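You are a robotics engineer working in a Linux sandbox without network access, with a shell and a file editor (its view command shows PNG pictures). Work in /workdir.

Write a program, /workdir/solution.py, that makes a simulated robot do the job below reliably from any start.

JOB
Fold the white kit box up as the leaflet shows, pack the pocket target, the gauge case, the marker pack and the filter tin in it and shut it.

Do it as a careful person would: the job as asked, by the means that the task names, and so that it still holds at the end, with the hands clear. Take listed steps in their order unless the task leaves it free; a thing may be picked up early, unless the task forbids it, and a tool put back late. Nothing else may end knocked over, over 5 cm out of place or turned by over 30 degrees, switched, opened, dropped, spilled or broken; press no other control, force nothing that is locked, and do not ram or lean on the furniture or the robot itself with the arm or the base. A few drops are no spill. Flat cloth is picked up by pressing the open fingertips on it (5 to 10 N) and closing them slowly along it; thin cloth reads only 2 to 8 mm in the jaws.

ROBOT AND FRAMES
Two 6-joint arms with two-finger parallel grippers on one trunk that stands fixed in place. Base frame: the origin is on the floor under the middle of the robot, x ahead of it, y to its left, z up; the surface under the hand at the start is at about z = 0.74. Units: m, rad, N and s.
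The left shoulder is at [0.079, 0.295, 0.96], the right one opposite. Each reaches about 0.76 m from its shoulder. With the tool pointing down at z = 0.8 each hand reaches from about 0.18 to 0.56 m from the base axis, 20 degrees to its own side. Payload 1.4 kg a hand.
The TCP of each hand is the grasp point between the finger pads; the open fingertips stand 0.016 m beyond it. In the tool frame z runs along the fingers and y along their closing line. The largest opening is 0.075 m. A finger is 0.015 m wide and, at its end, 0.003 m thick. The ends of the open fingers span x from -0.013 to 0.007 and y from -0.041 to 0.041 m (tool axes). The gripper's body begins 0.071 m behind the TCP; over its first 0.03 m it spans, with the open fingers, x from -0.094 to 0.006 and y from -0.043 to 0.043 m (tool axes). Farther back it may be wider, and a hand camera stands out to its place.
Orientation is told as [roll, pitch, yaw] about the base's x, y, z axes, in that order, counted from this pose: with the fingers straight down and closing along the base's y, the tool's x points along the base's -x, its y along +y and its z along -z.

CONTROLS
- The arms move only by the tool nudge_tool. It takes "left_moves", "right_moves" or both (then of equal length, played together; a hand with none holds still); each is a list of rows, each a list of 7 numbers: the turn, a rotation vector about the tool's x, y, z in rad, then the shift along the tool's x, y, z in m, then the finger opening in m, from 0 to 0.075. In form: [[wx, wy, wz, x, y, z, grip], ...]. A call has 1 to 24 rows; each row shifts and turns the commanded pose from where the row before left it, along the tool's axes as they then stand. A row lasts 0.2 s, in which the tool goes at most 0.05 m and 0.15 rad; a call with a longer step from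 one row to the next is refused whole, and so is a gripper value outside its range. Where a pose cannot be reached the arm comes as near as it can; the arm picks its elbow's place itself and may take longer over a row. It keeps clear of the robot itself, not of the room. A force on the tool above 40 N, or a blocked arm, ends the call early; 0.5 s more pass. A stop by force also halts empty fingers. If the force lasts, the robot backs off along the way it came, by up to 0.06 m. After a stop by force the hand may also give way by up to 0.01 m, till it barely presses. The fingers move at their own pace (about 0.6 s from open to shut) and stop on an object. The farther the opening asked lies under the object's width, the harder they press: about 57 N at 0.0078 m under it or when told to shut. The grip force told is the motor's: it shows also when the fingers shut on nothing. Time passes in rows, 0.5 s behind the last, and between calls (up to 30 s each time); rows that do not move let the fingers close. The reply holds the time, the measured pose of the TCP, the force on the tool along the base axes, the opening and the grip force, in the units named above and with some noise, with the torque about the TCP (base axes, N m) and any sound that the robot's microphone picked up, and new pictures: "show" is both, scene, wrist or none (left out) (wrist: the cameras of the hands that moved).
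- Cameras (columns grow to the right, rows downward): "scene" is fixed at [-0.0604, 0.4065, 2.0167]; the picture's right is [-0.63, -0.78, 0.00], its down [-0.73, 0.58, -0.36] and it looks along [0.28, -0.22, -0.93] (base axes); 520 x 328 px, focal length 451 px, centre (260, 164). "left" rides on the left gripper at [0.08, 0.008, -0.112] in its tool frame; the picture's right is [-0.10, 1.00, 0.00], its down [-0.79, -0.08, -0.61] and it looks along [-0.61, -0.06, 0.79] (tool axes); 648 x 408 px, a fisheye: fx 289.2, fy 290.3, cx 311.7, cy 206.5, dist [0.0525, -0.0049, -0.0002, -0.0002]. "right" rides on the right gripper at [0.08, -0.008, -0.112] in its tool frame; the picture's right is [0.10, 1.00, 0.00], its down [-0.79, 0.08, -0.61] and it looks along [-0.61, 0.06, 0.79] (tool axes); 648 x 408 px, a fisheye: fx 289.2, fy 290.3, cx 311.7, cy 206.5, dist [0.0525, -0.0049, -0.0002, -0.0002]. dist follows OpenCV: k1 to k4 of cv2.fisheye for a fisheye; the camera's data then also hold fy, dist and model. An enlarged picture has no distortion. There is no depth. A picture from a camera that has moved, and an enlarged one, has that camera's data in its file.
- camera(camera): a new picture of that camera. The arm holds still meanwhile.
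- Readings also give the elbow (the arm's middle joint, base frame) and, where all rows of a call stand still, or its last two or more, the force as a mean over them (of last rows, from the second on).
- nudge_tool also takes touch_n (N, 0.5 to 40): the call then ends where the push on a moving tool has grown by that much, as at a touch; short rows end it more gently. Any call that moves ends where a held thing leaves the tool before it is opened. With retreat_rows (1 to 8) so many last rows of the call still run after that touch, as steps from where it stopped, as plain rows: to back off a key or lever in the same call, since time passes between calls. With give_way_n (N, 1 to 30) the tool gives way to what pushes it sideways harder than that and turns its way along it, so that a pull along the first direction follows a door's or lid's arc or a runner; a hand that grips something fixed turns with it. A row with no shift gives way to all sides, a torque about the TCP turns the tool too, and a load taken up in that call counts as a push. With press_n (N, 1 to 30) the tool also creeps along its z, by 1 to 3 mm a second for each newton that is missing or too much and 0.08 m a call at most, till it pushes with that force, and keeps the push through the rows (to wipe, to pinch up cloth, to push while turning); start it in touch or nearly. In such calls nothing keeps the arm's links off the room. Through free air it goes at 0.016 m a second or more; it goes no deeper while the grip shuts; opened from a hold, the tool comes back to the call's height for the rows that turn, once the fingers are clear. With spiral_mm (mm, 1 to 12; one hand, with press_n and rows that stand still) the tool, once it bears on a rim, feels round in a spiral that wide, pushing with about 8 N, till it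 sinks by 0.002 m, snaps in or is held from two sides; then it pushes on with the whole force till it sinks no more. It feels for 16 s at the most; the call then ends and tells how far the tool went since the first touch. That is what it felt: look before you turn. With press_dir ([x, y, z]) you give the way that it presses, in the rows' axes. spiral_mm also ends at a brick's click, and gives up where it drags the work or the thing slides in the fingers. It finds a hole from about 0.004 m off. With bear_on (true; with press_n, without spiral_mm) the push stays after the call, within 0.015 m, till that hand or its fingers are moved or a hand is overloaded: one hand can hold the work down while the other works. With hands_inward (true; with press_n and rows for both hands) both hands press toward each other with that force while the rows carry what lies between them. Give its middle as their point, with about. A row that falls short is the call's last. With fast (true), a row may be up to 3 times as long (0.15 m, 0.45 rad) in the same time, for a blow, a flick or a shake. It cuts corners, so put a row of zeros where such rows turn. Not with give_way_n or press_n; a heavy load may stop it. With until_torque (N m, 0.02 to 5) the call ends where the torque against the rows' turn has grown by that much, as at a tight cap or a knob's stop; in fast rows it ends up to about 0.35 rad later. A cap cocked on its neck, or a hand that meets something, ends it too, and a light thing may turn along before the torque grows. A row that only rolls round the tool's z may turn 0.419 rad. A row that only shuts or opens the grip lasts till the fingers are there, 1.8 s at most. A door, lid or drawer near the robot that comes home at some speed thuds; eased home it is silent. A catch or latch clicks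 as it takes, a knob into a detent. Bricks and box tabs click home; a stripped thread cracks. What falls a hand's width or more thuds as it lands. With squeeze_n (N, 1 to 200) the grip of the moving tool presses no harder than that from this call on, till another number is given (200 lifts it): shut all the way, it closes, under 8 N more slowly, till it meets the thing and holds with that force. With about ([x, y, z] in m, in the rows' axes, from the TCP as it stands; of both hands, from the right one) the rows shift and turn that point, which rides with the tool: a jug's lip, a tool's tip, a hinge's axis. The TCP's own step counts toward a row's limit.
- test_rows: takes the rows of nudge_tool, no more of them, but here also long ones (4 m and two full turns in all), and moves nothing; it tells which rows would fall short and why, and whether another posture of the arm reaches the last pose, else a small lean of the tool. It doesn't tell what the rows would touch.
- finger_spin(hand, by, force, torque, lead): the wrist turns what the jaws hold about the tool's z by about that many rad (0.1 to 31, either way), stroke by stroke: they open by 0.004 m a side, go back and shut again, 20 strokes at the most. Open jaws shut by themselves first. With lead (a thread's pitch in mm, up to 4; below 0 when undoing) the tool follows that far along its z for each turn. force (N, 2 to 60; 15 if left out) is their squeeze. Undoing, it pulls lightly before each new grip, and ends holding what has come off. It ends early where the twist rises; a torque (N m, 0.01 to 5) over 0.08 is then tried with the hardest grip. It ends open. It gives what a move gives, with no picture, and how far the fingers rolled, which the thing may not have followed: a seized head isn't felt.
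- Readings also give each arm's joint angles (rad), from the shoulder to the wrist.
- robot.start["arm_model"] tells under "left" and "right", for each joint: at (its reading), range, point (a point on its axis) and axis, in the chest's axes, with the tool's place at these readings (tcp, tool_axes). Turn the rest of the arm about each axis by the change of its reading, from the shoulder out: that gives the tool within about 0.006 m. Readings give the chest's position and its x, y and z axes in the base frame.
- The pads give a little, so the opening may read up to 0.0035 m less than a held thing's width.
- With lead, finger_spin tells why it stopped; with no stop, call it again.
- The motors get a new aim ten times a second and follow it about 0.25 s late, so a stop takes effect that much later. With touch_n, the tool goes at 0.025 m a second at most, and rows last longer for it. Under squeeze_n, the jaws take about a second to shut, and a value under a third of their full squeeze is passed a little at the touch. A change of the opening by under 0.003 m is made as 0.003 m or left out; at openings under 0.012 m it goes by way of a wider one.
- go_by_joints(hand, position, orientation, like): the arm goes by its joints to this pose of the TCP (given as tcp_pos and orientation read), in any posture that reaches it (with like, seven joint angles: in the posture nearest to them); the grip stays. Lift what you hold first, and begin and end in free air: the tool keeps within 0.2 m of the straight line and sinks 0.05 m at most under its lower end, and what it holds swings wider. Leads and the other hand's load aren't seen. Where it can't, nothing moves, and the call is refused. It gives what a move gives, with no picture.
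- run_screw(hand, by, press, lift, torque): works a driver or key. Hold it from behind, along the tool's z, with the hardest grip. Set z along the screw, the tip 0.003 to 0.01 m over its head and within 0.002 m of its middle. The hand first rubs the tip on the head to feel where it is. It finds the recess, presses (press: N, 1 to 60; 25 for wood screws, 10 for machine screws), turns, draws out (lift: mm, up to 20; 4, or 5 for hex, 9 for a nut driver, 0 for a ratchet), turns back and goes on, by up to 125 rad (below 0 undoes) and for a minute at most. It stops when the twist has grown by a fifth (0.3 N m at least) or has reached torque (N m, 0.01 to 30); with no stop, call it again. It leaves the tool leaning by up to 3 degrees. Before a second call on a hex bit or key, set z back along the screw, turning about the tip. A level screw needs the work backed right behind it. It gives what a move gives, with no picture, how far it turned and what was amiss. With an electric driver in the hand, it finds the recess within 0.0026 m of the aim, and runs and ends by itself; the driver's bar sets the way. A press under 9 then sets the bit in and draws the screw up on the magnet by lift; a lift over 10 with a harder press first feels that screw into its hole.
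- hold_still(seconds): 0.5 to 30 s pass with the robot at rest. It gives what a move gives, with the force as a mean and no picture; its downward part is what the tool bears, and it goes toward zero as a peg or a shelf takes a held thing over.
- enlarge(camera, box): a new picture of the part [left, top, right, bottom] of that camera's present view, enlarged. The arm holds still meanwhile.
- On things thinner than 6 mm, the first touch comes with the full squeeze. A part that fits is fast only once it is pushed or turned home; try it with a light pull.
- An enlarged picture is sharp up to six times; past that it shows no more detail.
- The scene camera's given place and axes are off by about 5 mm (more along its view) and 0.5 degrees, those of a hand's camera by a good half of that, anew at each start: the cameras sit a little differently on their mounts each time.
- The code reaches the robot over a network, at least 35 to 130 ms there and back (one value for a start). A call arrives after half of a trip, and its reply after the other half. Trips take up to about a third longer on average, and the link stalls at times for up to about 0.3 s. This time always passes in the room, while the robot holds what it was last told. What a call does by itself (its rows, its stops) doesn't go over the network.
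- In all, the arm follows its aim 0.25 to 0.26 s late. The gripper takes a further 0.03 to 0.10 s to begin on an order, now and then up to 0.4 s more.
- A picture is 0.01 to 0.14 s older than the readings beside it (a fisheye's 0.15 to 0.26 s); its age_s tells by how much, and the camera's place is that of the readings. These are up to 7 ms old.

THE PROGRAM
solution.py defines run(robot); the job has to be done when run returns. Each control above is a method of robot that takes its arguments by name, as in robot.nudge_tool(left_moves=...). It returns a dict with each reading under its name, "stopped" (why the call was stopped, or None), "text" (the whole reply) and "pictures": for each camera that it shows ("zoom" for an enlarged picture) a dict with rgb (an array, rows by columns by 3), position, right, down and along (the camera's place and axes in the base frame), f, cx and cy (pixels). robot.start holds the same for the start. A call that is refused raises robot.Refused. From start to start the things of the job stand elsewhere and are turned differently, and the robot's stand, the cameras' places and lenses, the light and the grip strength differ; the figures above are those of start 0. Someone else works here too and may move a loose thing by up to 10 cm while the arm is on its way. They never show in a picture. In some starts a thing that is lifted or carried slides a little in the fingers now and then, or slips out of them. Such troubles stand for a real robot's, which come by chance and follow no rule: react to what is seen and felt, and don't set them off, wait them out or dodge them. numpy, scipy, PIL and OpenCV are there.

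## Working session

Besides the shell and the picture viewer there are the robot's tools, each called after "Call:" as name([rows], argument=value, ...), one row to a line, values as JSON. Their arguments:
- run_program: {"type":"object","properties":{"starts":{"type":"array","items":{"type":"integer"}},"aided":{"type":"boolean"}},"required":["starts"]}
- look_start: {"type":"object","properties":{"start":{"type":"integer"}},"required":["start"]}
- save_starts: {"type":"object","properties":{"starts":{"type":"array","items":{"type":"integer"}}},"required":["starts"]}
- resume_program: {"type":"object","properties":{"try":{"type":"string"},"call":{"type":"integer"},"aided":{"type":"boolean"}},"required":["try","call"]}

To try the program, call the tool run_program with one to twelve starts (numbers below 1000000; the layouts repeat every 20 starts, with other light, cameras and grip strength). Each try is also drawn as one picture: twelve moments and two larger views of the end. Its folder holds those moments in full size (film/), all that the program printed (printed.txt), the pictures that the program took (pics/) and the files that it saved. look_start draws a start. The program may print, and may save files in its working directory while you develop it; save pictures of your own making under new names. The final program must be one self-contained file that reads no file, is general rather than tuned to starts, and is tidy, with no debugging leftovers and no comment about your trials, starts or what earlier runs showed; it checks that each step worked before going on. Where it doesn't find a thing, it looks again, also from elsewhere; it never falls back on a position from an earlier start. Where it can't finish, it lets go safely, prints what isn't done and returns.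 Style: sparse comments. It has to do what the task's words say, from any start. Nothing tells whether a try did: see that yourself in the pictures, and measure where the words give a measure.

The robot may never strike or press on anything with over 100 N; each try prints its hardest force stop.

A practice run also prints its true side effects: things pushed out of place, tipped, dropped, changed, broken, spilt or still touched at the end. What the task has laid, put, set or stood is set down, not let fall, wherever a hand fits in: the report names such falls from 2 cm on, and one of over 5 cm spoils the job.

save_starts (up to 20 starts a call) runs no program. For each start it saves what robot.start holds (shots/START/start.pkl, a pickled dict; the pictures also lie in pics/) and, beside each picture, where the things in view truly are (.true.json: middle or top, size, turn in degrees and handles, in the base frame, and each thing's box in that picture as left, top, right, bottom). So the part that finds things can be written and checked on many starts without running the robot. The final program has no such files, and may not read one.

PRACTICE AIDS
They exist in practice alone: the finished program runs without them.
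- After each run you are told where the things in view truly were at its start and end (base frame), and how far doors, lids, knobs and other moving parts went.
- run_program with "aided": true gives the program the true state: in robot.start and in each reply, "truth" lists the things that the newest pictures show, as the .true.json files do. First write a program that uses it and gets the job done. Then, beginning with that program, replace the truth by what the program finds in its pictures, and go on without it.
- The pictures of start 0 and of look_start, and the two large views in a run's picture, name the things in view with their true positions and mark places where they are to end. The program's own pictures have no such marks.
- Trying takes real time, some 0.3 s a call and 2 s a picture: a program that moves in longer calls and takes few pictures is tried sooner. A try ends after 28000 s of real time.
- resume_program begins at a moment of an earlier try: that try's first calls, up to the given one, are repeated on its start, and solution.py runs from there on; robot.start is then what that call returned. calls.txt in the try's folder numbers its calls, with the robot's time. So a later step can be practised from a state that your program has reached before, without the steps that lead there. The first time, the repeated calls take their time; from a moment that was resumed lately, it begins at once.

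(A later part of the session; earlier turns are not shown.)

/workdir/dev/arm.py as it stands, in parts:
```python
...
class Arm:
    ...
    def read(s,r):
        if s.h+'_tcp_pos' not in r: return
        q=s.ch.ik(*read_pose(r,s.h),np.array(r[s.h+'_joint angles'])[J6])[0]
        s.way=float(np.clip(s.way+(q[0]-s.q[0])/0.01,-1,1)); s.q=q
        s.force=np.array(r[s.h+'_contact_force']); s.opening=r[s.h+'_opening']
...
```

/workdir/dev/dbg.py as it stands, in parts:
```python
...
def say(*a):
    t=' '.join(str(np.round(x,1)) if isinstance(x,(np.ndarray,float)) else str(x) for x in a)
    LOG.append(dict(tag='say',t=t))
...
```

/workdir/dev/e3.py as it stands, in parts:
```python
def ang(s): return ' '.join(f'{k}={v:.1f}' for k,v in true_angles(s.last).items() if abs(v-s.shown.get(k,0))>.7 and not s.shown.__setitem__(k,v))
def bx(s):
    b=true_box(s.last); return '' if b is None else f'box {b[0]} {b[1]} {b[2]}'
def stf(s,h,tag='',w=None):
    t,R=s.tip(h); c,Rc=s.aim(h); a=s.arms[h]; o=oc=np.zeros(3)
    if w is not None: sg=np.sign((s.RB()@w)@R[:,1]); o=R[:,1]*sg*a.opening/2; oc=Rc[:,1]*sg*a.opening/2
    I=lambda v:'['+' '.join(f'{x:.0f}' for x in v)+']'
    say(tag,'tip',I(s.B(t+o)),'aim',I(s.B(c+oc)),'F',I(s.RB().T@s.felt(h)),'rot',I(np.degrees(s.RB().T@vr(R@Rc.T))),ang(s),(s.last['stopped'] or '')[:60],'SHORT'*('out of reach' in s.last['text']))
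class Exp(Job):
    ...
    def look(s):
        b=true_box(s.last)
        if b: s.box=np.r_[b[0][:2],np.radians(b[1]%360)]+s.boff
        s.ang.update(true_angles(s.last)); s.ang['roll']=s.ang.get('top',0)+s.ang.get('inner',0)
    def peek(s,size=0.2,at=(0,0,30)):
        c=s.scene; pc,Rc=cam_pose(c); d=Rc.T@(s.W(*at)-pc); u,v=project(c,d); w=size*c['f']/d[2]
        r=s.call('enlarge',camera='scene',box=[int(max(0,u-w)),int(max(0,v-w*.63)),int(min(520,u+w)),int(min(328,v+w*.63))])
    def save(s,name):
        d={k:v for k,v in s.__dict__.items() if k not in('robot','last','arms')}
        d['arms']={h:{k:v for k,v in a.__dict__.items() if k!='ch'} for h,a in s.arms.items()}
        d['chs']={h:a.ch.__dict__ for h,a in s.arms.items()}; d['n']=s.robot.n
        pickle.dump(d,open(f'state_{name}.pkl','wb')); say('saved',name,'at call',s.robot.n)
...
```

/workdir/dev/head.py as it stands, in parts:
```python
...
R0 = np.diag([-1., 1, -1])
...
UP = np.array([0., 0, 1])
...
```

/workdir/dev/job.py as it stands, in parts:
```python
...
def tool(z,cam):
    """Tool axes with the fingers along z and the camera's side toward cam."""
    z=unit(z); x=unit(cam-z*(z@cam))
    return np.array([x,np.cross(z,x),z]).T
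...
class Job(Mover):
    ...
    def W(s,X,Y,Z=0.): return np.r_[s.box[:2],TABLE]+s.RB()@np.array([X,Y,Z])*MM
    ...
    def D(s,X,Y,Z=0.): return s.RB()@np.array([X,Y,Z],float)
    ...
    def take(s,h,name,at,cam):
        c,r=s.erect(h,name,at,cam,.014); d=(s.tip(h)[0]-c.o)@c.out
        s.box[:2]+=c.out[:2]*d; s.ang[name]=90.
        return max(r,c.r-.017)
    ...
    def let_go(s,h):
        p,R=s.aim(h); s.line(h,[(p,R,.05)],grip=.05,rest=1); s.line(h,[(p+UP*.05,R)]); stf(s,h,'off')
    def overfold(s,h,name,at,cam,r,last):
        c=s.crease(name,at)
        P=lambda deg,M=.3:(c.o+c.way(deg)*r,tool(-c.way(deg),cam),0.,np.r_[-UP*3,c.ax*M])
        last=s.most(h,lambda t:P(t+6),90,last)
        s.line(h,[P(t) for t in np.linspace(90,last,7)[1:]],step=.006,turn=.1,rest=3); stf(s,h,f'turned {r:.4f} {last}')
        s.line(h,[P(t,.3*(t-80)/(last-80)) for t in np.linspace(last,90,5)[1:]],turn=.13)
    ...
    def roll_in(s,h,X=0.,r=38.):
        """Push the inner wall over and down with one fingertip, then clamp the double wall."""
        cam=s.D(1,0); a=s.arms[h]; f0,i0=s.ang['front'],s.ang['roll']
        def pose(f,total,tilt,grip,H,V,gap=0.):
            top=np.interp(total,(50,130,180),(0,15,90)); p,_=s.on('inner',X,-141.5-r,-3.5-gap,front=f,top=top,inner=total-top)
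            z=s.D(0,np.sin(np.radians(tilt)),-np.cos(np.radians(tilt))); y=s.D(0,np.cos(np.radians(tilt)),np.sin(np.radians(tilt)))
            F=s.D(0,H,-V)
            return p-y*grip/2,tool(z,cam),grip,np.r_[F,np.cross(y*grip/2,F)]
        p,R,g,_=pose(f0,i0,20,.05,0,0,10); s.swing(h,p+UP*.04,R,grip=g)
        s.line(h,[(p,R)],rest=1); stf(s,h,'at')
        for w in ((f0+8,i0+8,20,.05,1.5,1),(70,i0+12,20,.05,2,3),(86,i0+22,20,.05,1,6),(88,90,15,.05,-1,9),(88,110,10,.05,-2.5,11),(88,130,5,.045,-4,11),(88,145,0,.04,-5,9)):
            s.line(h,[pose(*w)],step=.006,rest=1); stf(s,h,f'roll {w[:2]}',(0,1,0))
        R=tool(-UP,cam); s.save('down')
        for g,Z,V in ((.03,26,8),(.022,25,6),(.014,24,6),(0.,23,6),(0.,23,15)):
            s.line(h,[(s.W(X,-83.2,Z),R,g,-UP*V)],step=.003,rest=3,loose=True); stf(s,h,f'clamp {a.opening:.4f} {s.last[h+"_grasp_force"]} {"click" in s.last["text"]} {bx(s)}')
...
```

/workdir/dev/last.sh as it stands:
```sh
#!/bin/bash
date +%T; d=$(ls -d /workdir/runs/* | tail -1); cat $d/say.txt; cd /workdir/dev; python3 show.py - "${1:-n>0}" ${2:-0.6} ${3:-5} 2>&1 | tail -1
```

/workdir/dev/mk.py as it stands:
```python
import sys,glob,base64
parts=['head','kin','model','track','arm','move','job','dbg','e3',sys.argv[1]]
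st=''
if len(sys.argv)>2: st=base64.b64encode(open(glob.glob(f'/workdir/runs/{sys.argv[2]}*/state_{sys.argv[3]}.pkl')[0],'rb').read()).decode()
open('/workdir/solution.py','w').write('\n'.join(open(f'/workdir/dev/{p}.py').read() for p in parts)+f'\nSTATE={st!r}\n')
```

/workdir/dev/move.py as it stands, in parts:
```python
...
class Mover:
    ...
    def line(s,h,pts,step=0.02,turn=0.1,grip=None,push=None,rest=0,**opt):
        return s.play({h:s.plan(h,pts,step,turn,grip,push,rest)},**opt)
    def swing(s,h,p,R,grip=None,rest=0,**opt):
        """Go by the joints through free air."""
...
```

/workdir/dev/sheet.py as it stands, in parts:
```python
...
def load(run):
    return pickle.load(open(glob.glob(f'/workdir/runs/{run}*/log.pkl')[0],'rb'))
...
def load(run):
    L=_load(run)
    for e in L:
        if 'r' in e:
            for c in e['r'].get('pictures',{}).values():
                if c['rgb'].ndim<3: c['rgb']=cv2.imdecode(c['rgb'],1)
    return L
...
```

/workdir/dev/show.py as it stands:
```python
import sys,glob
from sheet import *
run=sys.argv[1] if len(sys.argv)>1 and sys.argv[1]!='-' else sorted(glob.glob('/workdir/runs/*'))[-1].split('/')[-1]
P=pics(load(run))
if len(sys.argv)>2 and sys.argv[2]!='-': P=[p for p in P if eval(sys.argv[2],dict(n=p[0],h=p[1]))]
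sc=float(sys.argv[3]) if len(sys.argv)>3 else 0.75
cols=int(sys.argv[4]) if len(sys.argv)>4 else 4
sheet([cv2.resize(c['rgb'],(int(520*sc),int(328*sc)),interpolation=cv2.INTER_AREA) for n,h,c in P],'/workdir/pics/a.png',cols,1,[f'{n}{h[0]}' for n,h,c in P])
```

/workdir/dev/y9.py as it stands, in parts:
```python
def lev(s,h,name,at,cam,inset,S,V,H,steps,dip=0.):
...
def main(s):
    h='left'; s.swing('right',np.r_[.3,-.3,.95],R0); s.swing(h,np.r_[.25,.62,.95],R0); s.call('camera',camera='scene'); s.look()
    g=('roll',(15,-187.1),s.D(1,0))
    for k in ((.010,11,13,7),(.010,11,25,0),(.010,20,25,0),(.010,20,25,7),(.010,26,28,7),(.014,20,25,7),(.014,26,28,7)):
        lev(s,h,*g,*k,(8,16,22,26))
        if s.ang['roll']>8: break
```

Call:
resume_program(try="026_start13", call=16, aided=true)

```text
start 13: the program ran to its end; ended at 133 s after 61 calls; force stops 1, the hardest at 40 N; side effects: kit box roll is still touched; picture: runs/067_start13/film.png
truly, at the start (base frame, m): white kit box middle [0.402, 0.173, 0.741], turned 176.0 degrees; pocket target middle [0.343, -0.234, 0.752], turned -90.0 degrees; white kit box inside top [0.402, 0.171, 0.743], turned 176.0 degrees; gauge case middle [0.343, -0.31, 0.754], turned -90.0 degrees; marker pack middle [0.447, -0.234, 0.753], turned -90.0 degrees; filter tin middle [0.447, -0.31, 0.753], turned -90.0 degrees; kit goods tray middle [0.395, -0.272, 0.746], turned -90.0 degrees; white kit box lid flap middle [0.377, -0.144, 0.741], turned to 0.0 degrees (shut 90.0, open 0.0); white kit box right back ear middle [0.278, 0.072, 0.741], turned to 0.0 degrees (shut 90.0, open 0.0); white kit box right lid wing middle [0.28, -0.038, 0.741], turned to 0.0 degrees (shut 90.0, open 0.0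); white kit box right side middle [0.287, 0.182, 0.741], turned to 0.0 degrees (shut 90.0, open 0.0); white kit box back wall middle [0.393, 0.062, 0.741], turned to -0.0 degrees (shut 90.0, open 0.0); white kit box lid middle [0.385, -0.043, 0.741], turned to 0.0 degrees (shut 90.0, open 0.0); white kit box left lid wing middle [0.49, -0.054, 0.741], turned to 0.0 degrees (shut 90.0, open 0.0); white kit box right front ear middle [0.296, 0.294, 0.741], turned to -0.0 degrees (shut 90.0, open 0.0); white kit box left back ear middle [0.509, 0.054, 0.741], turned to 0.0 degrees (shut 90.0, open 0.0)
truly, at the end (base frame, m): white kit box middle [0.402, 0.149, 0.742], turned 175.0 degrees; pocket target middle [0.343, -0.234, 0.752], turned -90.0 degrees; white kit box inside top [0.402, 0.148, 0.743], turned 175.0 degrees; gauge case middle [0.343, -0.31, 0.754], turned -90.0 degrees; marker pack middle [0.447, -0.234, 0.753], turned -90.0 degrees; filter tin middle [0.447, -0.31, 0.753], turned -90.0 degrees; white kit box inner wall middle [0.416, 0.314, 0.744], turned to 5.0 degrees (shut 90.0, open 0.0); white kit box wall top middle [0.413, 0.287, 0.741], turned to 0.6 degrees (shut 90.0, open 0.0); white kit box front wall middle [0.411, 0.26, 0.742], turned to -0.3 degrees (shut 90.0, open 0.0); white kit box right front ear middle [0.296, 0.271, 0.742], turned to 0.1 degrees (shut 90.0, open 0.0); white kit box left front ear middle [0.526, 0.252, 0.742], turned to 0.2 degrees (shut 90.0, open 0.0); white kit box right side middle [0.287, 0.159, 0.742], turned to 0.0 degrees (shut 90.0, open 0.0); white kit box left side middle [0.517, 0.14, 0.742], turned to 0.3 degrees (shut 90.0, open 0.0); kit goods tray middle [0.395, -0.273, 0.746], turned -90.0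 degrees; white kit box back wall middle [0.393, 0.039, 0.742], turned to -0.0 degrees (shut 90.0, open 0.0); white kit box lid flap middle [0.375, -0.167, 0.742], turned to 0.0 degrees (shut 90.0, open 0.0)
truly, parts that move: white kit box lid flap turns from 90 (shut) to 0 (open) degrees: 0 at the start, 0 to 0 on the way, 0 at the end; white kit box right back ear turns from 90 (shut) to 0 (open) degrees: 0 at the start, 0 to 0 on the way, -0 at the end; white kit box right lid wing turns from 90 (shut) to 0 (open) degrees: 0 at the start, 0 to 0 on the way, 0 at the end; white kit box right side turns from 90 (shut) to 0 (open) degrees: 0 at the start, 0 to 0 on the way, 0 at the end; white kit box back wall turns from 90 (shut) to 0 (open) degrees: -0 at the start, -0.1 to 0.1 on the way, -0 at the end; white kit box lid turns from 90 (shut) to 0 (open) degrees: 0 at the start, 0 to 0 on the way, 0 at the end; white kit box left lid wing turns from 90 (shut) to 0 (open) degrees: 0 at the start, 0 to 0 on the way, 0 at the end; white kit box right front ear turns from 90 (shut) to 0 (open) degrees: -0 at the start, -0 to 0.4 on the way, 0.1 at the end
```

```bash
cd /workdir/dev; ./last.sh "n>0" 1 3
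```

```text
03:38:52
roll 10.0 11 13 7 0.0 0+-0|o55.9|A-10.2,3.7|E0.8|11 4+3|o55.6|A-10.7,3.5|E6.3|10 8+8|o55.4|A-11.5,3.7|E13.1|8 11+10|o55.1|A-12.1,3.1|E17.3|7 0+-0|o39.0|A-10.9,3.0|E14.5|0
     0.4 -0.3 0.1 box [0.402, 0.171, 0.742] 176.0 0
roll 10.0 11 25 0 0.0 1+-0|o57.7|A-7.7,1.9|E-0.3|11 4+3|o57.5|A-8.3,2.0|E5.5|10 8+7|o56.9|A-8.9,2.4|E12.0|8 11+11|o54.6|A-8.0,2.2|E16.8|10 13+12|o54.6|A-8.0,1.9|E19.2|9
     0.2 0.1 0.3 box [0.402, 0.169, 0.742] 175.0 0
roll 10.0 20 25 0 0.0 1+0|o57.2|A-7.7,1.9|E-0.3|16 4+4|o56.7|A-7.8,1.9|E5.4|16 8+8|o56.4|A-8.6,2.2|E11.8|16 11+10|o51.5|A-4.7,2.4|E16.0|9 10+15|o48.4|A-2.8,1.9|E17.9|16
     -0.8 0.9 0.1 box [0.402, 0.168, 0.742] 175.0 0
roll 10.0 20 25 7 0.0 0+1|o58.5|A-12.6,2.1|E-0.7|16 3+5|o58.5|A-12.6,2.2|E5.1|16 7+9|o58.0|A-13.6,2.4|E11.5|16 10+12|o56.9|A-13.2,2.3|E16.3|15 12+15|o55.9|A-13.0,1.9|E18.9|15
     -1.2 1.3 0.1 box [0.403, 0.161, 0.742] 175.0 0
roll 10.0 26 28 7 0.0 1+1|o57.2|A-10.6,1.5|E-1.2|23 4+6|o56.9|A-10.6,2.0|E5.4|22 5+11|o47.3|A-4.1,2.0|E10.8|22 2+19|o42.9|A-1.6,1.9|E13.9|25
     -1.4 3.0 1.6 box [0.402, 0.154, 0.742] 175.0 0
roll 14.0 20 25 7 0.0 0+3|o59.0|A-11.5,2.2|E-0.7|14 2+6|o58.5|A-11.6,2.2|E2.8|16 5+12|o58.0|A-12.4,2.2|E8.7|16 8+15|o57.2|A-12.5,2.5|E13.6|16 10+17|o56.4|A-12.6,1.9|E16.3|16
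^^^^^^^^^^^^^^^^^^^^^^^^^^^^^^^^^^^^^^^^^^^^^^^^^^^
  File "solution.py", line 354, in line
    return s.play({h:s.plan(h,pts,step,turn,grip,push,rest)},**opt)
           ~~~~~~^^^^^^^^^^^^^^^^^^^^^^^^^^^^^^^^^^^^^^^^^^^^^^^^^^
  File "solution.py", line 339, in play
    else: raise Fault(why)
          ^^^^^^^^^^^^^^^^
<run_path>.Fault: stopped in row 1 (left hand): the force on the tool passed its limit at 40 N (the readings are from after the stop); the commanded pose is now the measured one
```

```bash
cd /workdir/dev; python3 - <<'E'
s=open('y9.py').read()
s=s[:s.index("    for k in ((")]+'''    for k in ((.012,15,22,4),(.012,18,22,6)):
        lev(s,h,*g,*k,(8,16,22,26,30,35,40,46,52))
        if s.ang['roll']>12: break
    s.save('roll')
    r=s.take(h,*g); s.overfold(h,*g,r,130); s.let_go(h); s.look(); say(s.ang)
'''
open('y9.py','w').write(s)
E
python3 mk.py y9 026 cal
```

```text
(no output)
```

Call:
resume_program(try="026_start13", call=16, aided=true)

```text
start 13: the program ran to its end; ended at 89 s after 26 calls; force stops 0; side effects: none; picture: runs/068_start13/film.png
truly, at the start (base frame, m): white kit box middle [0.402, 0.173, 0.741], turned 176.0 degrees; pocket target middle [0.343, -0.234, 0.752], turned -90.0 degrees; white kit box inside top [0.402, 0.171, 0.743], turned 176.0 degrees; gauge case middle [0.343, -0.31, 0.754], turned -90.0 degrees; marker pack middle [0.447, -0.234, 0.753], turned -90.0 degrees; filter tin middle [0.447, -0.31, 0.753], turned -90.0 degrees; kit goods tray middle [0.395, -0.272, 0.746], turned -90.0 degrees; white kit box lid flap middle [0.377, -0.144, 0.741], turned to 0.0 degrees (shut 90.0, open 0.0); white kit box right back ear middle [0.278, 0.072, 0.741], turned to 0.0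 degrees (shut 90.0, open 0.0); white kit box right lid wing middle [0.28, -0.038, 0.741], turned to 0.0 degrees (shut 90.0, open 0.0); white kit box right side middle [0.287, 0.182, 0.741], turned to 0.0 degrees (shut 90.0, open 0.0); white kit box back wall middle [0.393, 0.062, 0.741], turned to -0.0 degrees (shut 90.0, open 0.0); white kit box lid middle [0.385, -0.043, 0.741], turned to 0.0 degrees (shut 90.0, open 0.0); white kit box left lid wing middle [0.49, -0.054, 0.741], turned to 0.0 degrees (shut 90.0, open 0.0); white kit box right front ear middle [0.296, 0.294, 0.741], turned to -0.0 degrees (shut 90.0, open 0.0); white kit box left back ear middle [0.509, 0.054, 0.741], turned to 0.0 degrees (shut 90.0, open 0.0)
truly, at the end (base frame, m): white kit box middle [0.401, 0.163, 0.741], turned 175.0 degrees; pocket target middle [0.343, -0.234, 0.752], turned -90.0 degrees; white kit box inside top [0.401, 0.161, 0.743], turned 175.0 degrees; gauge case middle [0.343, -0.31, 0.754], turned -90.0 degrees; marker pack middle [0.447, -0.234, 0.753], turned -90.0 degrees; filter tin middle [0.447, -0.31, 0.753], turned -90.0 degrees; white kit box inner wall middle [0.414, 0.313, 0.764], turned to 60.2 degrees (shut 90.0, open 0.0); white kit box wall top middle [0.413, 0.3, 0.742], turned to 4.4 degrees (shut 90.0, open 0.0); white kit box front wall middle [0.411, 0.273, 0.742], turned to 0.1 degrees (shut 90.0, open 0.0); white kit box right front ear middle [0.296, 0.284, 0.742], turned to 0.6 degrees (shut 90.0, open 0.0); white kit box left front ear middle [0.526, 0.265, 0.742], turned to 0.1 degrees (shut 90.0, open 0.0); white kit box right side middle [0.286, 0.172, 0.742], turned to 0.2 degrees (shut 90.0, open 0.0); white kit box left side middle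 [0.516, 0.153, 0.742], turned to 0.2 degrees (shut 90.0, open 0.0); kit goods tray middle [0.395, -0.272, 0.746], turned -90.0 degrees; white kit box back wall middle [0.392, 0.052, 0.741], turned to 0.0 degrees (shut 90.0, open 0.0); white kit box lid flap middle [0.374, -0.154, 0.741], turned to -0.0 degrees (shut 90.0, open 0.0)
truly, parts that move: white kit box lid flap turns from 90 (shut) to 0 (open) degrees: 0 at the start, 0 to 0 on the way, -0 at the end; white kit box right back ear turns from 90 (shut) to 0 (open) degrees: 0 at the start, 0 to 0.1 on the way, 0.1 at the end; white kit box right lid wing turns from 90 (shut) to 0 (open) degrees: 0 at the start, 0 to 0 on the way, 0 at the end; white kit box right side turns from 90 (shut) to 0 (open) degrees: 0 at the start, 0 to 0.2 on the way, 0.2 at the end; white kit box back wall turns from 90 (shut) to 0 (open) degrees: -0 at the start, -0.1 to 0.1 on the way, 0 at the end; white kit box lid turns from 90 (shut) to 0 (open) degrees: 0 at the start, 0 to 0 on the way, 0 at the end; white kit box left lid wing turns from 90 (shut) to 0 (open) degrees: 0 at the start, 0 to 0 on the way, 0 at the end; white kit box right front ear turns from 90 (shut) to 0 (open) degrees: -0 at the start, -0 to 0.7 on the way, 0.6 at the end
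```

```bash
cd /workdir/dev; ./last.sh "n>0" 1 3
```

```text
03:40:23
roll 12.0 15 22 4 0.0 0+-0|o59.3|A-11.8,2.4|E-0.3|13 4+4|o59.0|A-11.9,2.4|E5.9|12 8+8|o58.8|A-13.4,2.7|E12.5|9 11+11|o57.5|A-12.9,2.3|E16.4|10 13+13|o56.2|A-12.5,1.8|E19.1|11 15+15|o55.9|A-12.8,1.9|E22.0|9 17+16|o51.5|A-9.3,2.4|E24.8|7 14+22|o47.8|A-7.0,1.7|E25.6|14 14+28|o47.3|A-7.3,1.3|E28.4|12 13+34|o47.1|A-8.0,1.2|E31.4|10
     1.8 12.7 14.5 box [0.401, 0.163, 0.742] 175.0 0
saved roll at call 34
at 65.0 tip [16 -175 11] aim [15 -175 12] F [-0 -0 1] rot [-0 0 0] inner=12.7 top=1.8 front=-0.8  
in 0.0101 20.3 tip [14 -174 15] aim [15 -174 8] F [0 1 -7] rot [1 0 1] inner=23.4 top=3.3 front=-0.1  
up 0.0021 tip [13 -142 40] aim [15 -139 35] F [0 -1 -4] rot [-1 1 -0] inner=75.0 top=13.9  
turned 0.0389 130.0 tip [15 -115 31] aim [15 -114 31] F [-0 -1 -2] rot [-0 -0 -0] inner=116.2 top=12.8  
off tip [17 -139 89] aim [15 -140 90] F [-0 -0 1] rot [0 -0 -0] inner=60.2 top=4.4  
{'flap': -0.0, 'wingR': 0.0, 'lid': 0.0, 'wingL': 0.0, 'inner': 60.2, 'fearR': 0.6, 'top': 4.4, 'bearR': 0.0, 'back': 0.0, 'roll': 64.60000000000001, 'front': 0.1, 'fearL': 0.1, 'sideR': 0.2, 'sideL': 0.2}
```

```bash
cd /workdir/dev; cat > y9.py <<'E'
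def main(s):
    h='left'; s.look(); a=s.arms[h]; X=55
    s.roll_in(h,X); s.save('clamp')
    for th in (0,10,18,22,25,28,31,34,37):
        t=np.radians(th); R=tool(s.D(np.sin(t),0,-np.cos(t)),s.D(1,0))
        s.line(h,[(s.W(X,-83.2,18),R,.012)],step=.004,rest=2,loose=True); stf(s,h,f'pitch {th} {a.opening:.4f} {s.last[h+"_grasp_force"]} {"click" in s.last["text"]} {a.force} {bx(s)}')
        if th in(22,37): s.peek()
E
sed -i 's/(0.,23,6),(0.,23,15))/(0.,23,6))/' job.py; python3 mk.py y9 064 front
```

```text
(no output)
```

Call:
resume_program(try="064_start13", call=161, aided=true)

```text
start 13: the program ran to its end; ended at 377 s after 25 calls; force stops 0; side effects: kit box front is still touched; kit box inner is still touched; kit box flap is still touched; kit box roll is still touched; picture: runs/069_start13/film.png
truly, at the start (base frame, m): white kit box middle [0.402, 0.173, 0.741], turned 176.0 degrees; pocket target middle [0.343, -0.234, 0.752], turned -90.0 degrees; white kit box inside top [0.402, 0.171, 0.743], turned 176.0 degrees; gauge case middle [0.343, -0.31, 0.754], turned -90.0 degrees; marker pack middle [0.447, -0.234, 0.753], turned -90.0 degrees; filter tin middle [0.447, -0.31, 0.753], turned -90.0 degrees; kit goods tray middle [0.395, -0.272, 0.746], turned -90.0 degrees; white kit box lid flap middle [0.377, -0.144, 0.741], turned to 0.0 degrees (shut 90.0, open 0.0); white kit box right back ear middle [0.278, 0.072, 0.741], turned to 0.0 degrees (shut 90.0, open 0.0); white kit box right lid wing middle [0.28, -0.038, 0.741], turned to 0.0 degrees (shut 90.0, open 0.0); white kit box right side middle [0.287, 0.182, 0.741], turned to 0.0 degrees (shut 90.0, open 0.0); white kit box back wall middle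 [0.393, 0.062, 0.741], turned to -0.0 degrees (shut 90.0, open 0.0); white kit box lid middle [0.385, -0.043, 0.741], turned to 0.0 degrees (shut 90.0, open 0.0); white kit box left lid wing middle [0.49, -0.054, 0.741], turned to 0.0 degrees (shut 90.0, open 0.0); white kit box right front ear middle [0.296, 0.294, 0.741], turned to -0.0 degrees (shut 90.0, open 0.0); white kit box left back ear middle [0.509, 0.054, 0.741], turned to 0.0 degrees (shut 90.0, open 0.0)
truly, at the end (base frame, m): white kit box middle [0.361, 0.32, 0.742], turned 178.0 degrees; pocket target middle [0.343, -0.234, 0.752], turned -90.0 degrees; white kit box inside top [0.361, 0.318, 0.743], turned 178.0 degrees; gauge case middle [0.343, -0.31, 0.754], turned -90.0 degrees; marker pack middle [0.447, -0.234, 0.753], turned -90.0 degrees; filter tin middle [0.447, -0.31, 0.753], turned -90.0 degrees; white kit box lid flap middle [0.35, 0.003, 0.741], turned to -0.1 degrees (shut 90.0, open 0.0); white kit box right front ear middle [0.302, 0.406, 0.765], turned to 89.5 degrees (shut 90.0, open 0.0); white kit box wall top middle [0.364, 0.407, 0.792], turned to 41.5 degrees (shut 90.0, open 0.0); white kit box inner wall middle [0.363, 0.391, 0.775], turned to 105.4 degrees (shut 90.0, open 0.0); white kit box front wall middle [0.364, 0.408, 0.766], turned to 87.4 degrees (shut 90.0, open 0.0); white kit box right side middle [0.27, 0.323, 0.766], turned to 90.4 degrees (shut 90.0, open 0.0); white kit box lid middle [0.353, 0.104, 0.741], turned to 0.1 degrees (shut 90.0, open 0.0); white kit box left front ear middle [0.426, 0.401, 0.765], turned to 89.5 degrees (shut 90.0, open 0.0); white kit box right lid wing middle [0.248, 0.105, 0.742], turned to 0.4 degrees (shut 90.0, open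 0.0); white kit box left lid wing middle [0.459, 0.097, 0.742], turned to 0.1 degrees (shut 90.0, open 0.0)
truly, parts that move: white kit box lid flap turns from 90 (shut) to 0 (open) degrees: 0 at the start, -0.1 to 1.9 on the way, -0.1 at the end; white kit box right back ear turns from 90 (shut) to 0 (open) degrees: 0 at the start, -44.6 to 0 on the way, -44.5 at the end; white kit box right lid wing turns from 90 (shut) to 0 (open) degrees: 0 at the start, 0 to 0.4 on the way, 0.4 at the end; white kit box right side turns from 90 (shut) to 0 (open) degrees: 0 at the start, 0 to 97.6 on the way, 90.4 at the end; white kit box back wall turns from 90 (shut) to 0 (open) degrees: -0 at the start, -0 to 0.1 on the way, 0.1 at the end; white kit box lid turns from 90 (shut) to 0 (open) degrees: 0 at the start, -1 to 0.1 on the way, 0.1 at the end; white kit box left lid wing turns from 90 (shut) to 0 (open) degrees: 0 at the start, 0 to 0.1 on the way, 0.1 at the end; white kit box right front ear turns from 90 (shut) to 0 (open) degrees: -0 at the start, -44.5 to 150.5 on the way, 89.5 at the end
```

```bash
cd /workdir/dev; ./last.sh "n>0" 1 3
```

```text
03:45:23
resync left [ 0.7 -0.5  2.5] [-1.3 -0.5 -1. ]
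at tip [55 -161 68] aim [55 -161 68] F [-0 0 -0] rot [-0 -0 0]   
roll (48.9, 63.6) tip [56 -111 79] aim [55 -111 80] F [0 1 -1] rot [0 -0 0] inner=60.5 fearR=82.5 front=50.2 fearL=81.9  
roll (70, 67.6) tip [55 -80 77] aim [55 -79 81] F [0 2 -2] rot [0 -0 0] fearR=86.2 inner=69.5 top=3.6 front=68.7 fearL=85.9  
roll (86, 77.6) tip [55 -59 63] aim [55 -54 71] F [-0 1 -3] rot [-1 0 -0] fearR=88.4 top=6.1 inner=83.8 front=82.6 fearL=88.4  
roll (88, 90) tip [55 -62 51] aim [55 -50 61] F [-0 -0 -4] rot [-3 0 -0] top=8.8 inner=102.9 front=80.2  
roll (88, 110) tip [55 -62 38] aim [55 -50 48] F [-0 -2 -4] rot [-3 0 -0] fearR=89.2 top=10.1 inner=120.4 front=85.8 sideR=87.7 fearL=89.2  
roll (88, 130) tip [55 -67 26] aim [55 -55 36] F [-0 -3 -4] rot [-3 0 -0] front=90.3 inner=138.1 sideR=89.3  
roll (88, 145) tip [55 -67 24] aim [55 -58 27] F [-0 -4 -5] rot [-2 0 0] fearR=89.9 top=13.1 fearL=89.9  
saved down at call 171
clamp 0.0299 1.1 False box [0.36, 0.32, 0.741] 178.0 0 tip [56 -77 18] aim [55 -83 26] F [0 -1 -3] rot [1 -0 0] inner=138.8 top=10.2  
clamp 0.0229 10.6 False box [0.36, 0.32, 0.742] 178.0 0 tip [56 -77 18] aim [55 -83 25] F [0 -1 -1] rot [2 0 0] inner=137.5 top=16.2  
clamp 0.0156 14.4 False box [0.36, 0.32, 0.741] 178.0 0 tip [56 -80 18] aim [55 -83 24] F [0 -0 -1] rot [1 0 0] inner=130.7 top=34.8 sideR=90.0  
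clamp 0.0088 39.2 False box [0.36, 0.32, 0.742] 178.0 0 tip [56 -83 17] aim [55 -83 23] F [-0 0 -2] rot [0 -0 0] inner=125.1 top=52.7  
saved clamp at call 175
pitch 0 0.0122 2.8 False [ 0.2 -1.3  3.5] box [0.36, 0.32, 0.742] 178.0 0 tip [56 -82 18] aim [55 -83 18] F [-0 -0 0] rot [0 -0 0] inner=123.4 top=49.8  
pitch 10 0.0122 3.0 False [-1.9  0.2  1.9] box [0.36, 0.32, 0.742] 178.0 0 tip [56 -81 18] aim [55 -83 18] F [-0 -1 1] rot [1 0 0]   
pitch 18 0.0122 3.5 False [-2.6  0.1  1.7] box [0.36, 0.32, 0.742] 178.0 0 tip [56 -81 19] aim [55 -83 18] F [0 -1 -0] rot [0 -0 0]   
pitch 22 0.0122 2.7 False [-2.  -1.1  2. ] box [0.36, 0.32, 0.742] 178.0 0 tip [56 -81 20] aim [55 -83 18] F [-0 -1 -0] rot [1 0 0]   
pitch 25 0.0122 3.0 False [-5.  -0.6  3.8] box [0.361, 0.32, 0.742] 178.0 0 tip [56 -81 23] aim [55 -83 18] F [-0 -1 -1] rot [1 0 0] top=48.9  
pitch 28 0.0122 2.5 False [-4.8 -1.4  7.6] box [0.361, 0.32, 0.742] 178.0 0 tip [57 -81 30] aim [55 -83 18] F [1 -1 -3] rot [1 -1 1] top=47.0  
pitch 31 0.0122 2.9 False [-6.  -1.8 10.7] box [0.361, 0.32, 0.742] 178.0 0 tip [58 -82 37] aim [55 -83 18] F [0 -1 -4] rot [1 -1 1] top=45.5 inner=121.8  
pitch 34 0.0122 2.9 False [-4.8 -0.3 13. ] box [0.361, 0.32, 0.742] 178.0 0 tip [59 -82 44] aim [55 -83 18] F [2 -1 -6] rot [1 -1 1] top=44.4 inner=116.7 front=89.1  
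pitch 37 0.0122 2.4 False [-3.6  0.  14.7] box [0.361, 0.32, 0.742] 178.0 0 tip [59 -84 52] aim [55 -83 18] F [2 -0 -7] rot [0 -2 1] top=41.5 inner=105.5 front=87.4  
```

```bash
cd /workdir/dev; cat > y9.py <<'E'
def main(s):
    h='left'; s.look(); a=s.arms[h]; X=58
    def pose(th,V,g,Z=17):
        t=np.radians(th); R=tool(s.D(np.sin(t),0,-np.cos(t)),s.D(1,0)); F=-UP*V
        return s.W(X,-83.2,Z),R,g,np.r_[F,np.cross(s.D(-.13,0),F)]
    s.line(h,[pose(0,0,.012),pose(21,0,.012)],step=.004,rest=2,loose=True)
    for V,g in ((5,.012),(10,.012),(15,.012),(20,.012),(25,.012),(29,.012),(29,.009)):
        s.line(h,[pose(22,V,g)],step=.004,rest=2,loose=True); stf(s,h,f'V {V} {a.opening:.4f} {s.last[h+"_grasp_force"]} {"click" in s.last["text"]} {a.force} {bx(s)}')
    s.save('press')
    s.line(h,[pose(22,0,.012),pose(10,0,.03),pose(0,0,.04),pose(0,0,.04,80)]); stf(s,h,'off')
    s.swing(h,np.r_[.25,.62,.95],R0); s.peek()
E
python3 mk.py y9 069 clamp
```

```text
(no output)
```

Call:
resume_program(try="069_start13", call=175, aided=true)

```text
start 13: the program ran to its end; ended at 381 s after 11 calls; force stops 0; side effects: kit box flap is still touched; picture: runs/070_start13/film.png
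truly, at the start (base frame, m): white kit box middle [0.402, 0.173, 0.741], turned 176.0 degrees; pocket target middle [0.343, -0.234, 0.752], turned -90.0 degrees; white kit box inside top [0.402, 0.171, 0.743], turned 176.0 degrees; gauge case middle [0.343, -0.31, 0.754], turned -90.0 degrees; marker pack middle [0.447, -0.234, 0.753], turned -90.0 degrees; filter tin middle [0.447, -0.31, 0.753], turned -90.0 degrees; kit goods tray middle [0.395, -0.272, 0.746], turned -90.0 degrees; white kit box lid flap middle [0.377, -0.144, 0.741], turned to 0.0 degrees (shut 90.0, open 0.0); white kit box right back ear middle [0.278, 0.072, 0.741], turned to 0.0 degrees (shut 90.0, open 0.0); white kit box right lid wing middle [0.28, -0.038, 0.741], turned to 0.0 degrees (shut 90.0, open 0.0); white kit box right side middle [0.287, 0.182, 0.741], turned to 0.0 degrees (shut 90.0, open 0.0); white kit box back wall middle [0.393, 0.062, 0.741], turned to -0.0 degrees (shut 90.0, open 0.0); white kit box lid middle [0.385, -0.043, 0.741], turned to 0.0 degrees (shut 90.0, open 0.0); white kit box left lid wing middle [0.49, -0.054, 0.741], turned to 0.0 degrees (shut 90.0, open 0.0); white kit box right front ear middle [0.296, 0.294, 0.741], turned to -0.0 degrees (shut 90.0, open 0.0); white kit box left back ear middle [0.509, 0.054, 0.741], turned to 0.0 degrees (shut 90.0, open 0.0)
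truly, at the end (base frame, m): white kit box middle [0.36, 0.32, 0.742], turned 178.0 degrees; pocket target middle [0.343, -0.234, 0.752], turned -90.0 degrees; white kit box inside top [0.36, 0.318, 0.743], turned 178.0 degrees; gauge case middle [0.343, -0.31, 0.754], turned -90.0 degrees; marker pack middle [0.447, -0.234, 0.753], turned -90.0 degrees; filter tin middle [0.447, -0.31, 0.753], turned -90.0 degrees; white kit box lid flap middle [0.35, 0.003, 0.741], turned to -0.0 degrees (shut 90.0, open 0.0); white kit box lid middle [0.353, 0.104, 0.742], turned to -0.1 degrees (shut 90.0, open 0.0); white kit box right lid wing middle [0.247, 0.104, 0.742], turned to 0.4 degrees (shut 90.0, open 0.0); white kit box left lid wing middle [0.459, 0.097, 0.742], turned to 0.1 degrees (shut 90.0, open 0.0); white kit box back wall middle [0.357, 0.209, 0.742], turned to 0.1 degrees (shut 90.0, open 0.0); white kit box right back ear middle [0.247, 0.221, 0.766], turned to -44.4 degrees (shut 90.0, open 0.0); white kit box left back ear middle [0.467, 0.214, 0.766], turned to -44.0 degrees (shut 90.0, open 0.0); kit goods tray middle [0.395, -0.272, 0.746], turned -90.0 degrees; white kit box right front ear middle [0.301, 0.405, 0.765], turned to 89.6 degrees (shut 90.0, open 0.0); white kit box wall top middle [0.363, 0.403, 0.79], turned to 81.0 degrees (shut 90.0, open 0.0)
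truly, parts that move: white kit box lid flap turns from 90 (shut) to 0 (open) degrees: 0 at the start, -0.1 to 0.4 on the way, -0 at the end; white kit box right back ear turns from 90 (shut) to 0 (open) degrees: 0 at the start, -44.4 to 0 on the way, -44.4 at the end; white kit box right lid wing turns from 90 (shut) to 0 (open) degrees: 0 at the start, 0 to 0.4 on the way, 0.4 at the end; white kit box right side turns from 90 (shut) to 0 (open) degrees: 0 at the start, 0 to 90.4 on the way, 90.4 at the end; white kit box back wall turns from 90 (shut) to 0 (open) degrees: -0 at the start, -0 to 0.1 on the way, 0.1 at the end; white kit box lid turns from 90 (shut) to 0 (open) degrees: 0 at the start, -0.3 to 0 on the way, -0.1 at the end; white kit box left lid wing turns from 90 (shut) to 0 (open) degrees: 0 at the start, 0 to 0.1 on the way, 0.1 at the end; white kit box right front ear turns from 90 (shut) to 0 (open) degrees: -0 at the start, -0 to 90 on the way, 89.6 at the end
```

```bash
cd /workdir/dev; ./last.sh "n>0" 1 3
```

```text
03:47:06
V 5 0.0107 6.2 False [ 0.1 -0.5  4.4] box [0.36, 0.32, 0.741] 178.0 0 tip [57 -82 18] aim [58 -83 17] F [3 -1 -6] rot [0 -0 0] inner=122.4  
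V 10 0.0107 5.8 False [3.7 0.1 9.1] box [0.36, 0.32, 0.741] 178.0 0 tip [58 -83 17] aim [58 -83 17] F [5 -0 -9] rot [-0 -1 0] top=54.5  
V 15 0.0104 5.3 False [ 0.6  0.3 14.4] box [0.36, 0.32, 0.741] 178.0 0 tip [59 -83 17] aim [58 -83 17] F [7 -0 -12] rot [-0 -1 0] inner=121.3 top=55.4  
V 20 0.0104 4.7 False [ 1.2 -0.2 18.5] box [0.36, 0.32, 0.742] 178.0 0 tip [61 -83 16] aim [58 -83 17] F [8 -0 -14] rot [-0 -1 0] top=56.2  
V 25 0.0104 4.1 False [ 2.3 -0.7 24.1] box [0.36, 0.32, 0.742] 178.0 0 tip [62 -83 15] aim [58 -83 17] F [10 -0 -17] rot [-1 -1 0] inner=110.4 top=68.5  
V 29 0.0130 0.2 True [ 1.2 -0.6 26.8] box [0.36, 0.32, 0.741] 178.0 0 tip [63 -84 12] aim [58 -83 17] F [12 -0 -19] rot [-1 -2 -0] inner=98.7 top=81.8  
V 29 0.0096 8.0 False [ 0.8 -0.9 26.2] box [0.36, 0.32, 0.742] 178.0 1 tip [64 -84 12] aim [58 -83 17] F [12 -0 -19] rot [-1 -2 -0] front=89.6  
saved press at call 183
off tip [58 -81 80] aim [58 -83 80] F [0 -0 -1] rot [0 -0 -0] top=81.0 inner=98.0  
```

```bash
cd /workdir/dev; cat > t11.py <<'E'
import pickle,glob,sys
d=sorted(glob.glob('/workdir/runs/*'))[-1]
L=pickle.load(open(d+'/log.pkl','rb'))
for e in L:
    if 'r' in e and 'click' in e['r'].get('text',''): print([t for t in e['r']['text'].split('\n') if 'click' in t], [k for k in e['r'] if 'sound' in k or 'hear' in k])
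print([t for t in L[-3]['r']['truth'] if 'wall' in t['name']][:1] if 'r' in L[-3] else '')
E
python3 t11.py
```

```text
['heard: click, click'] ['heard']
```

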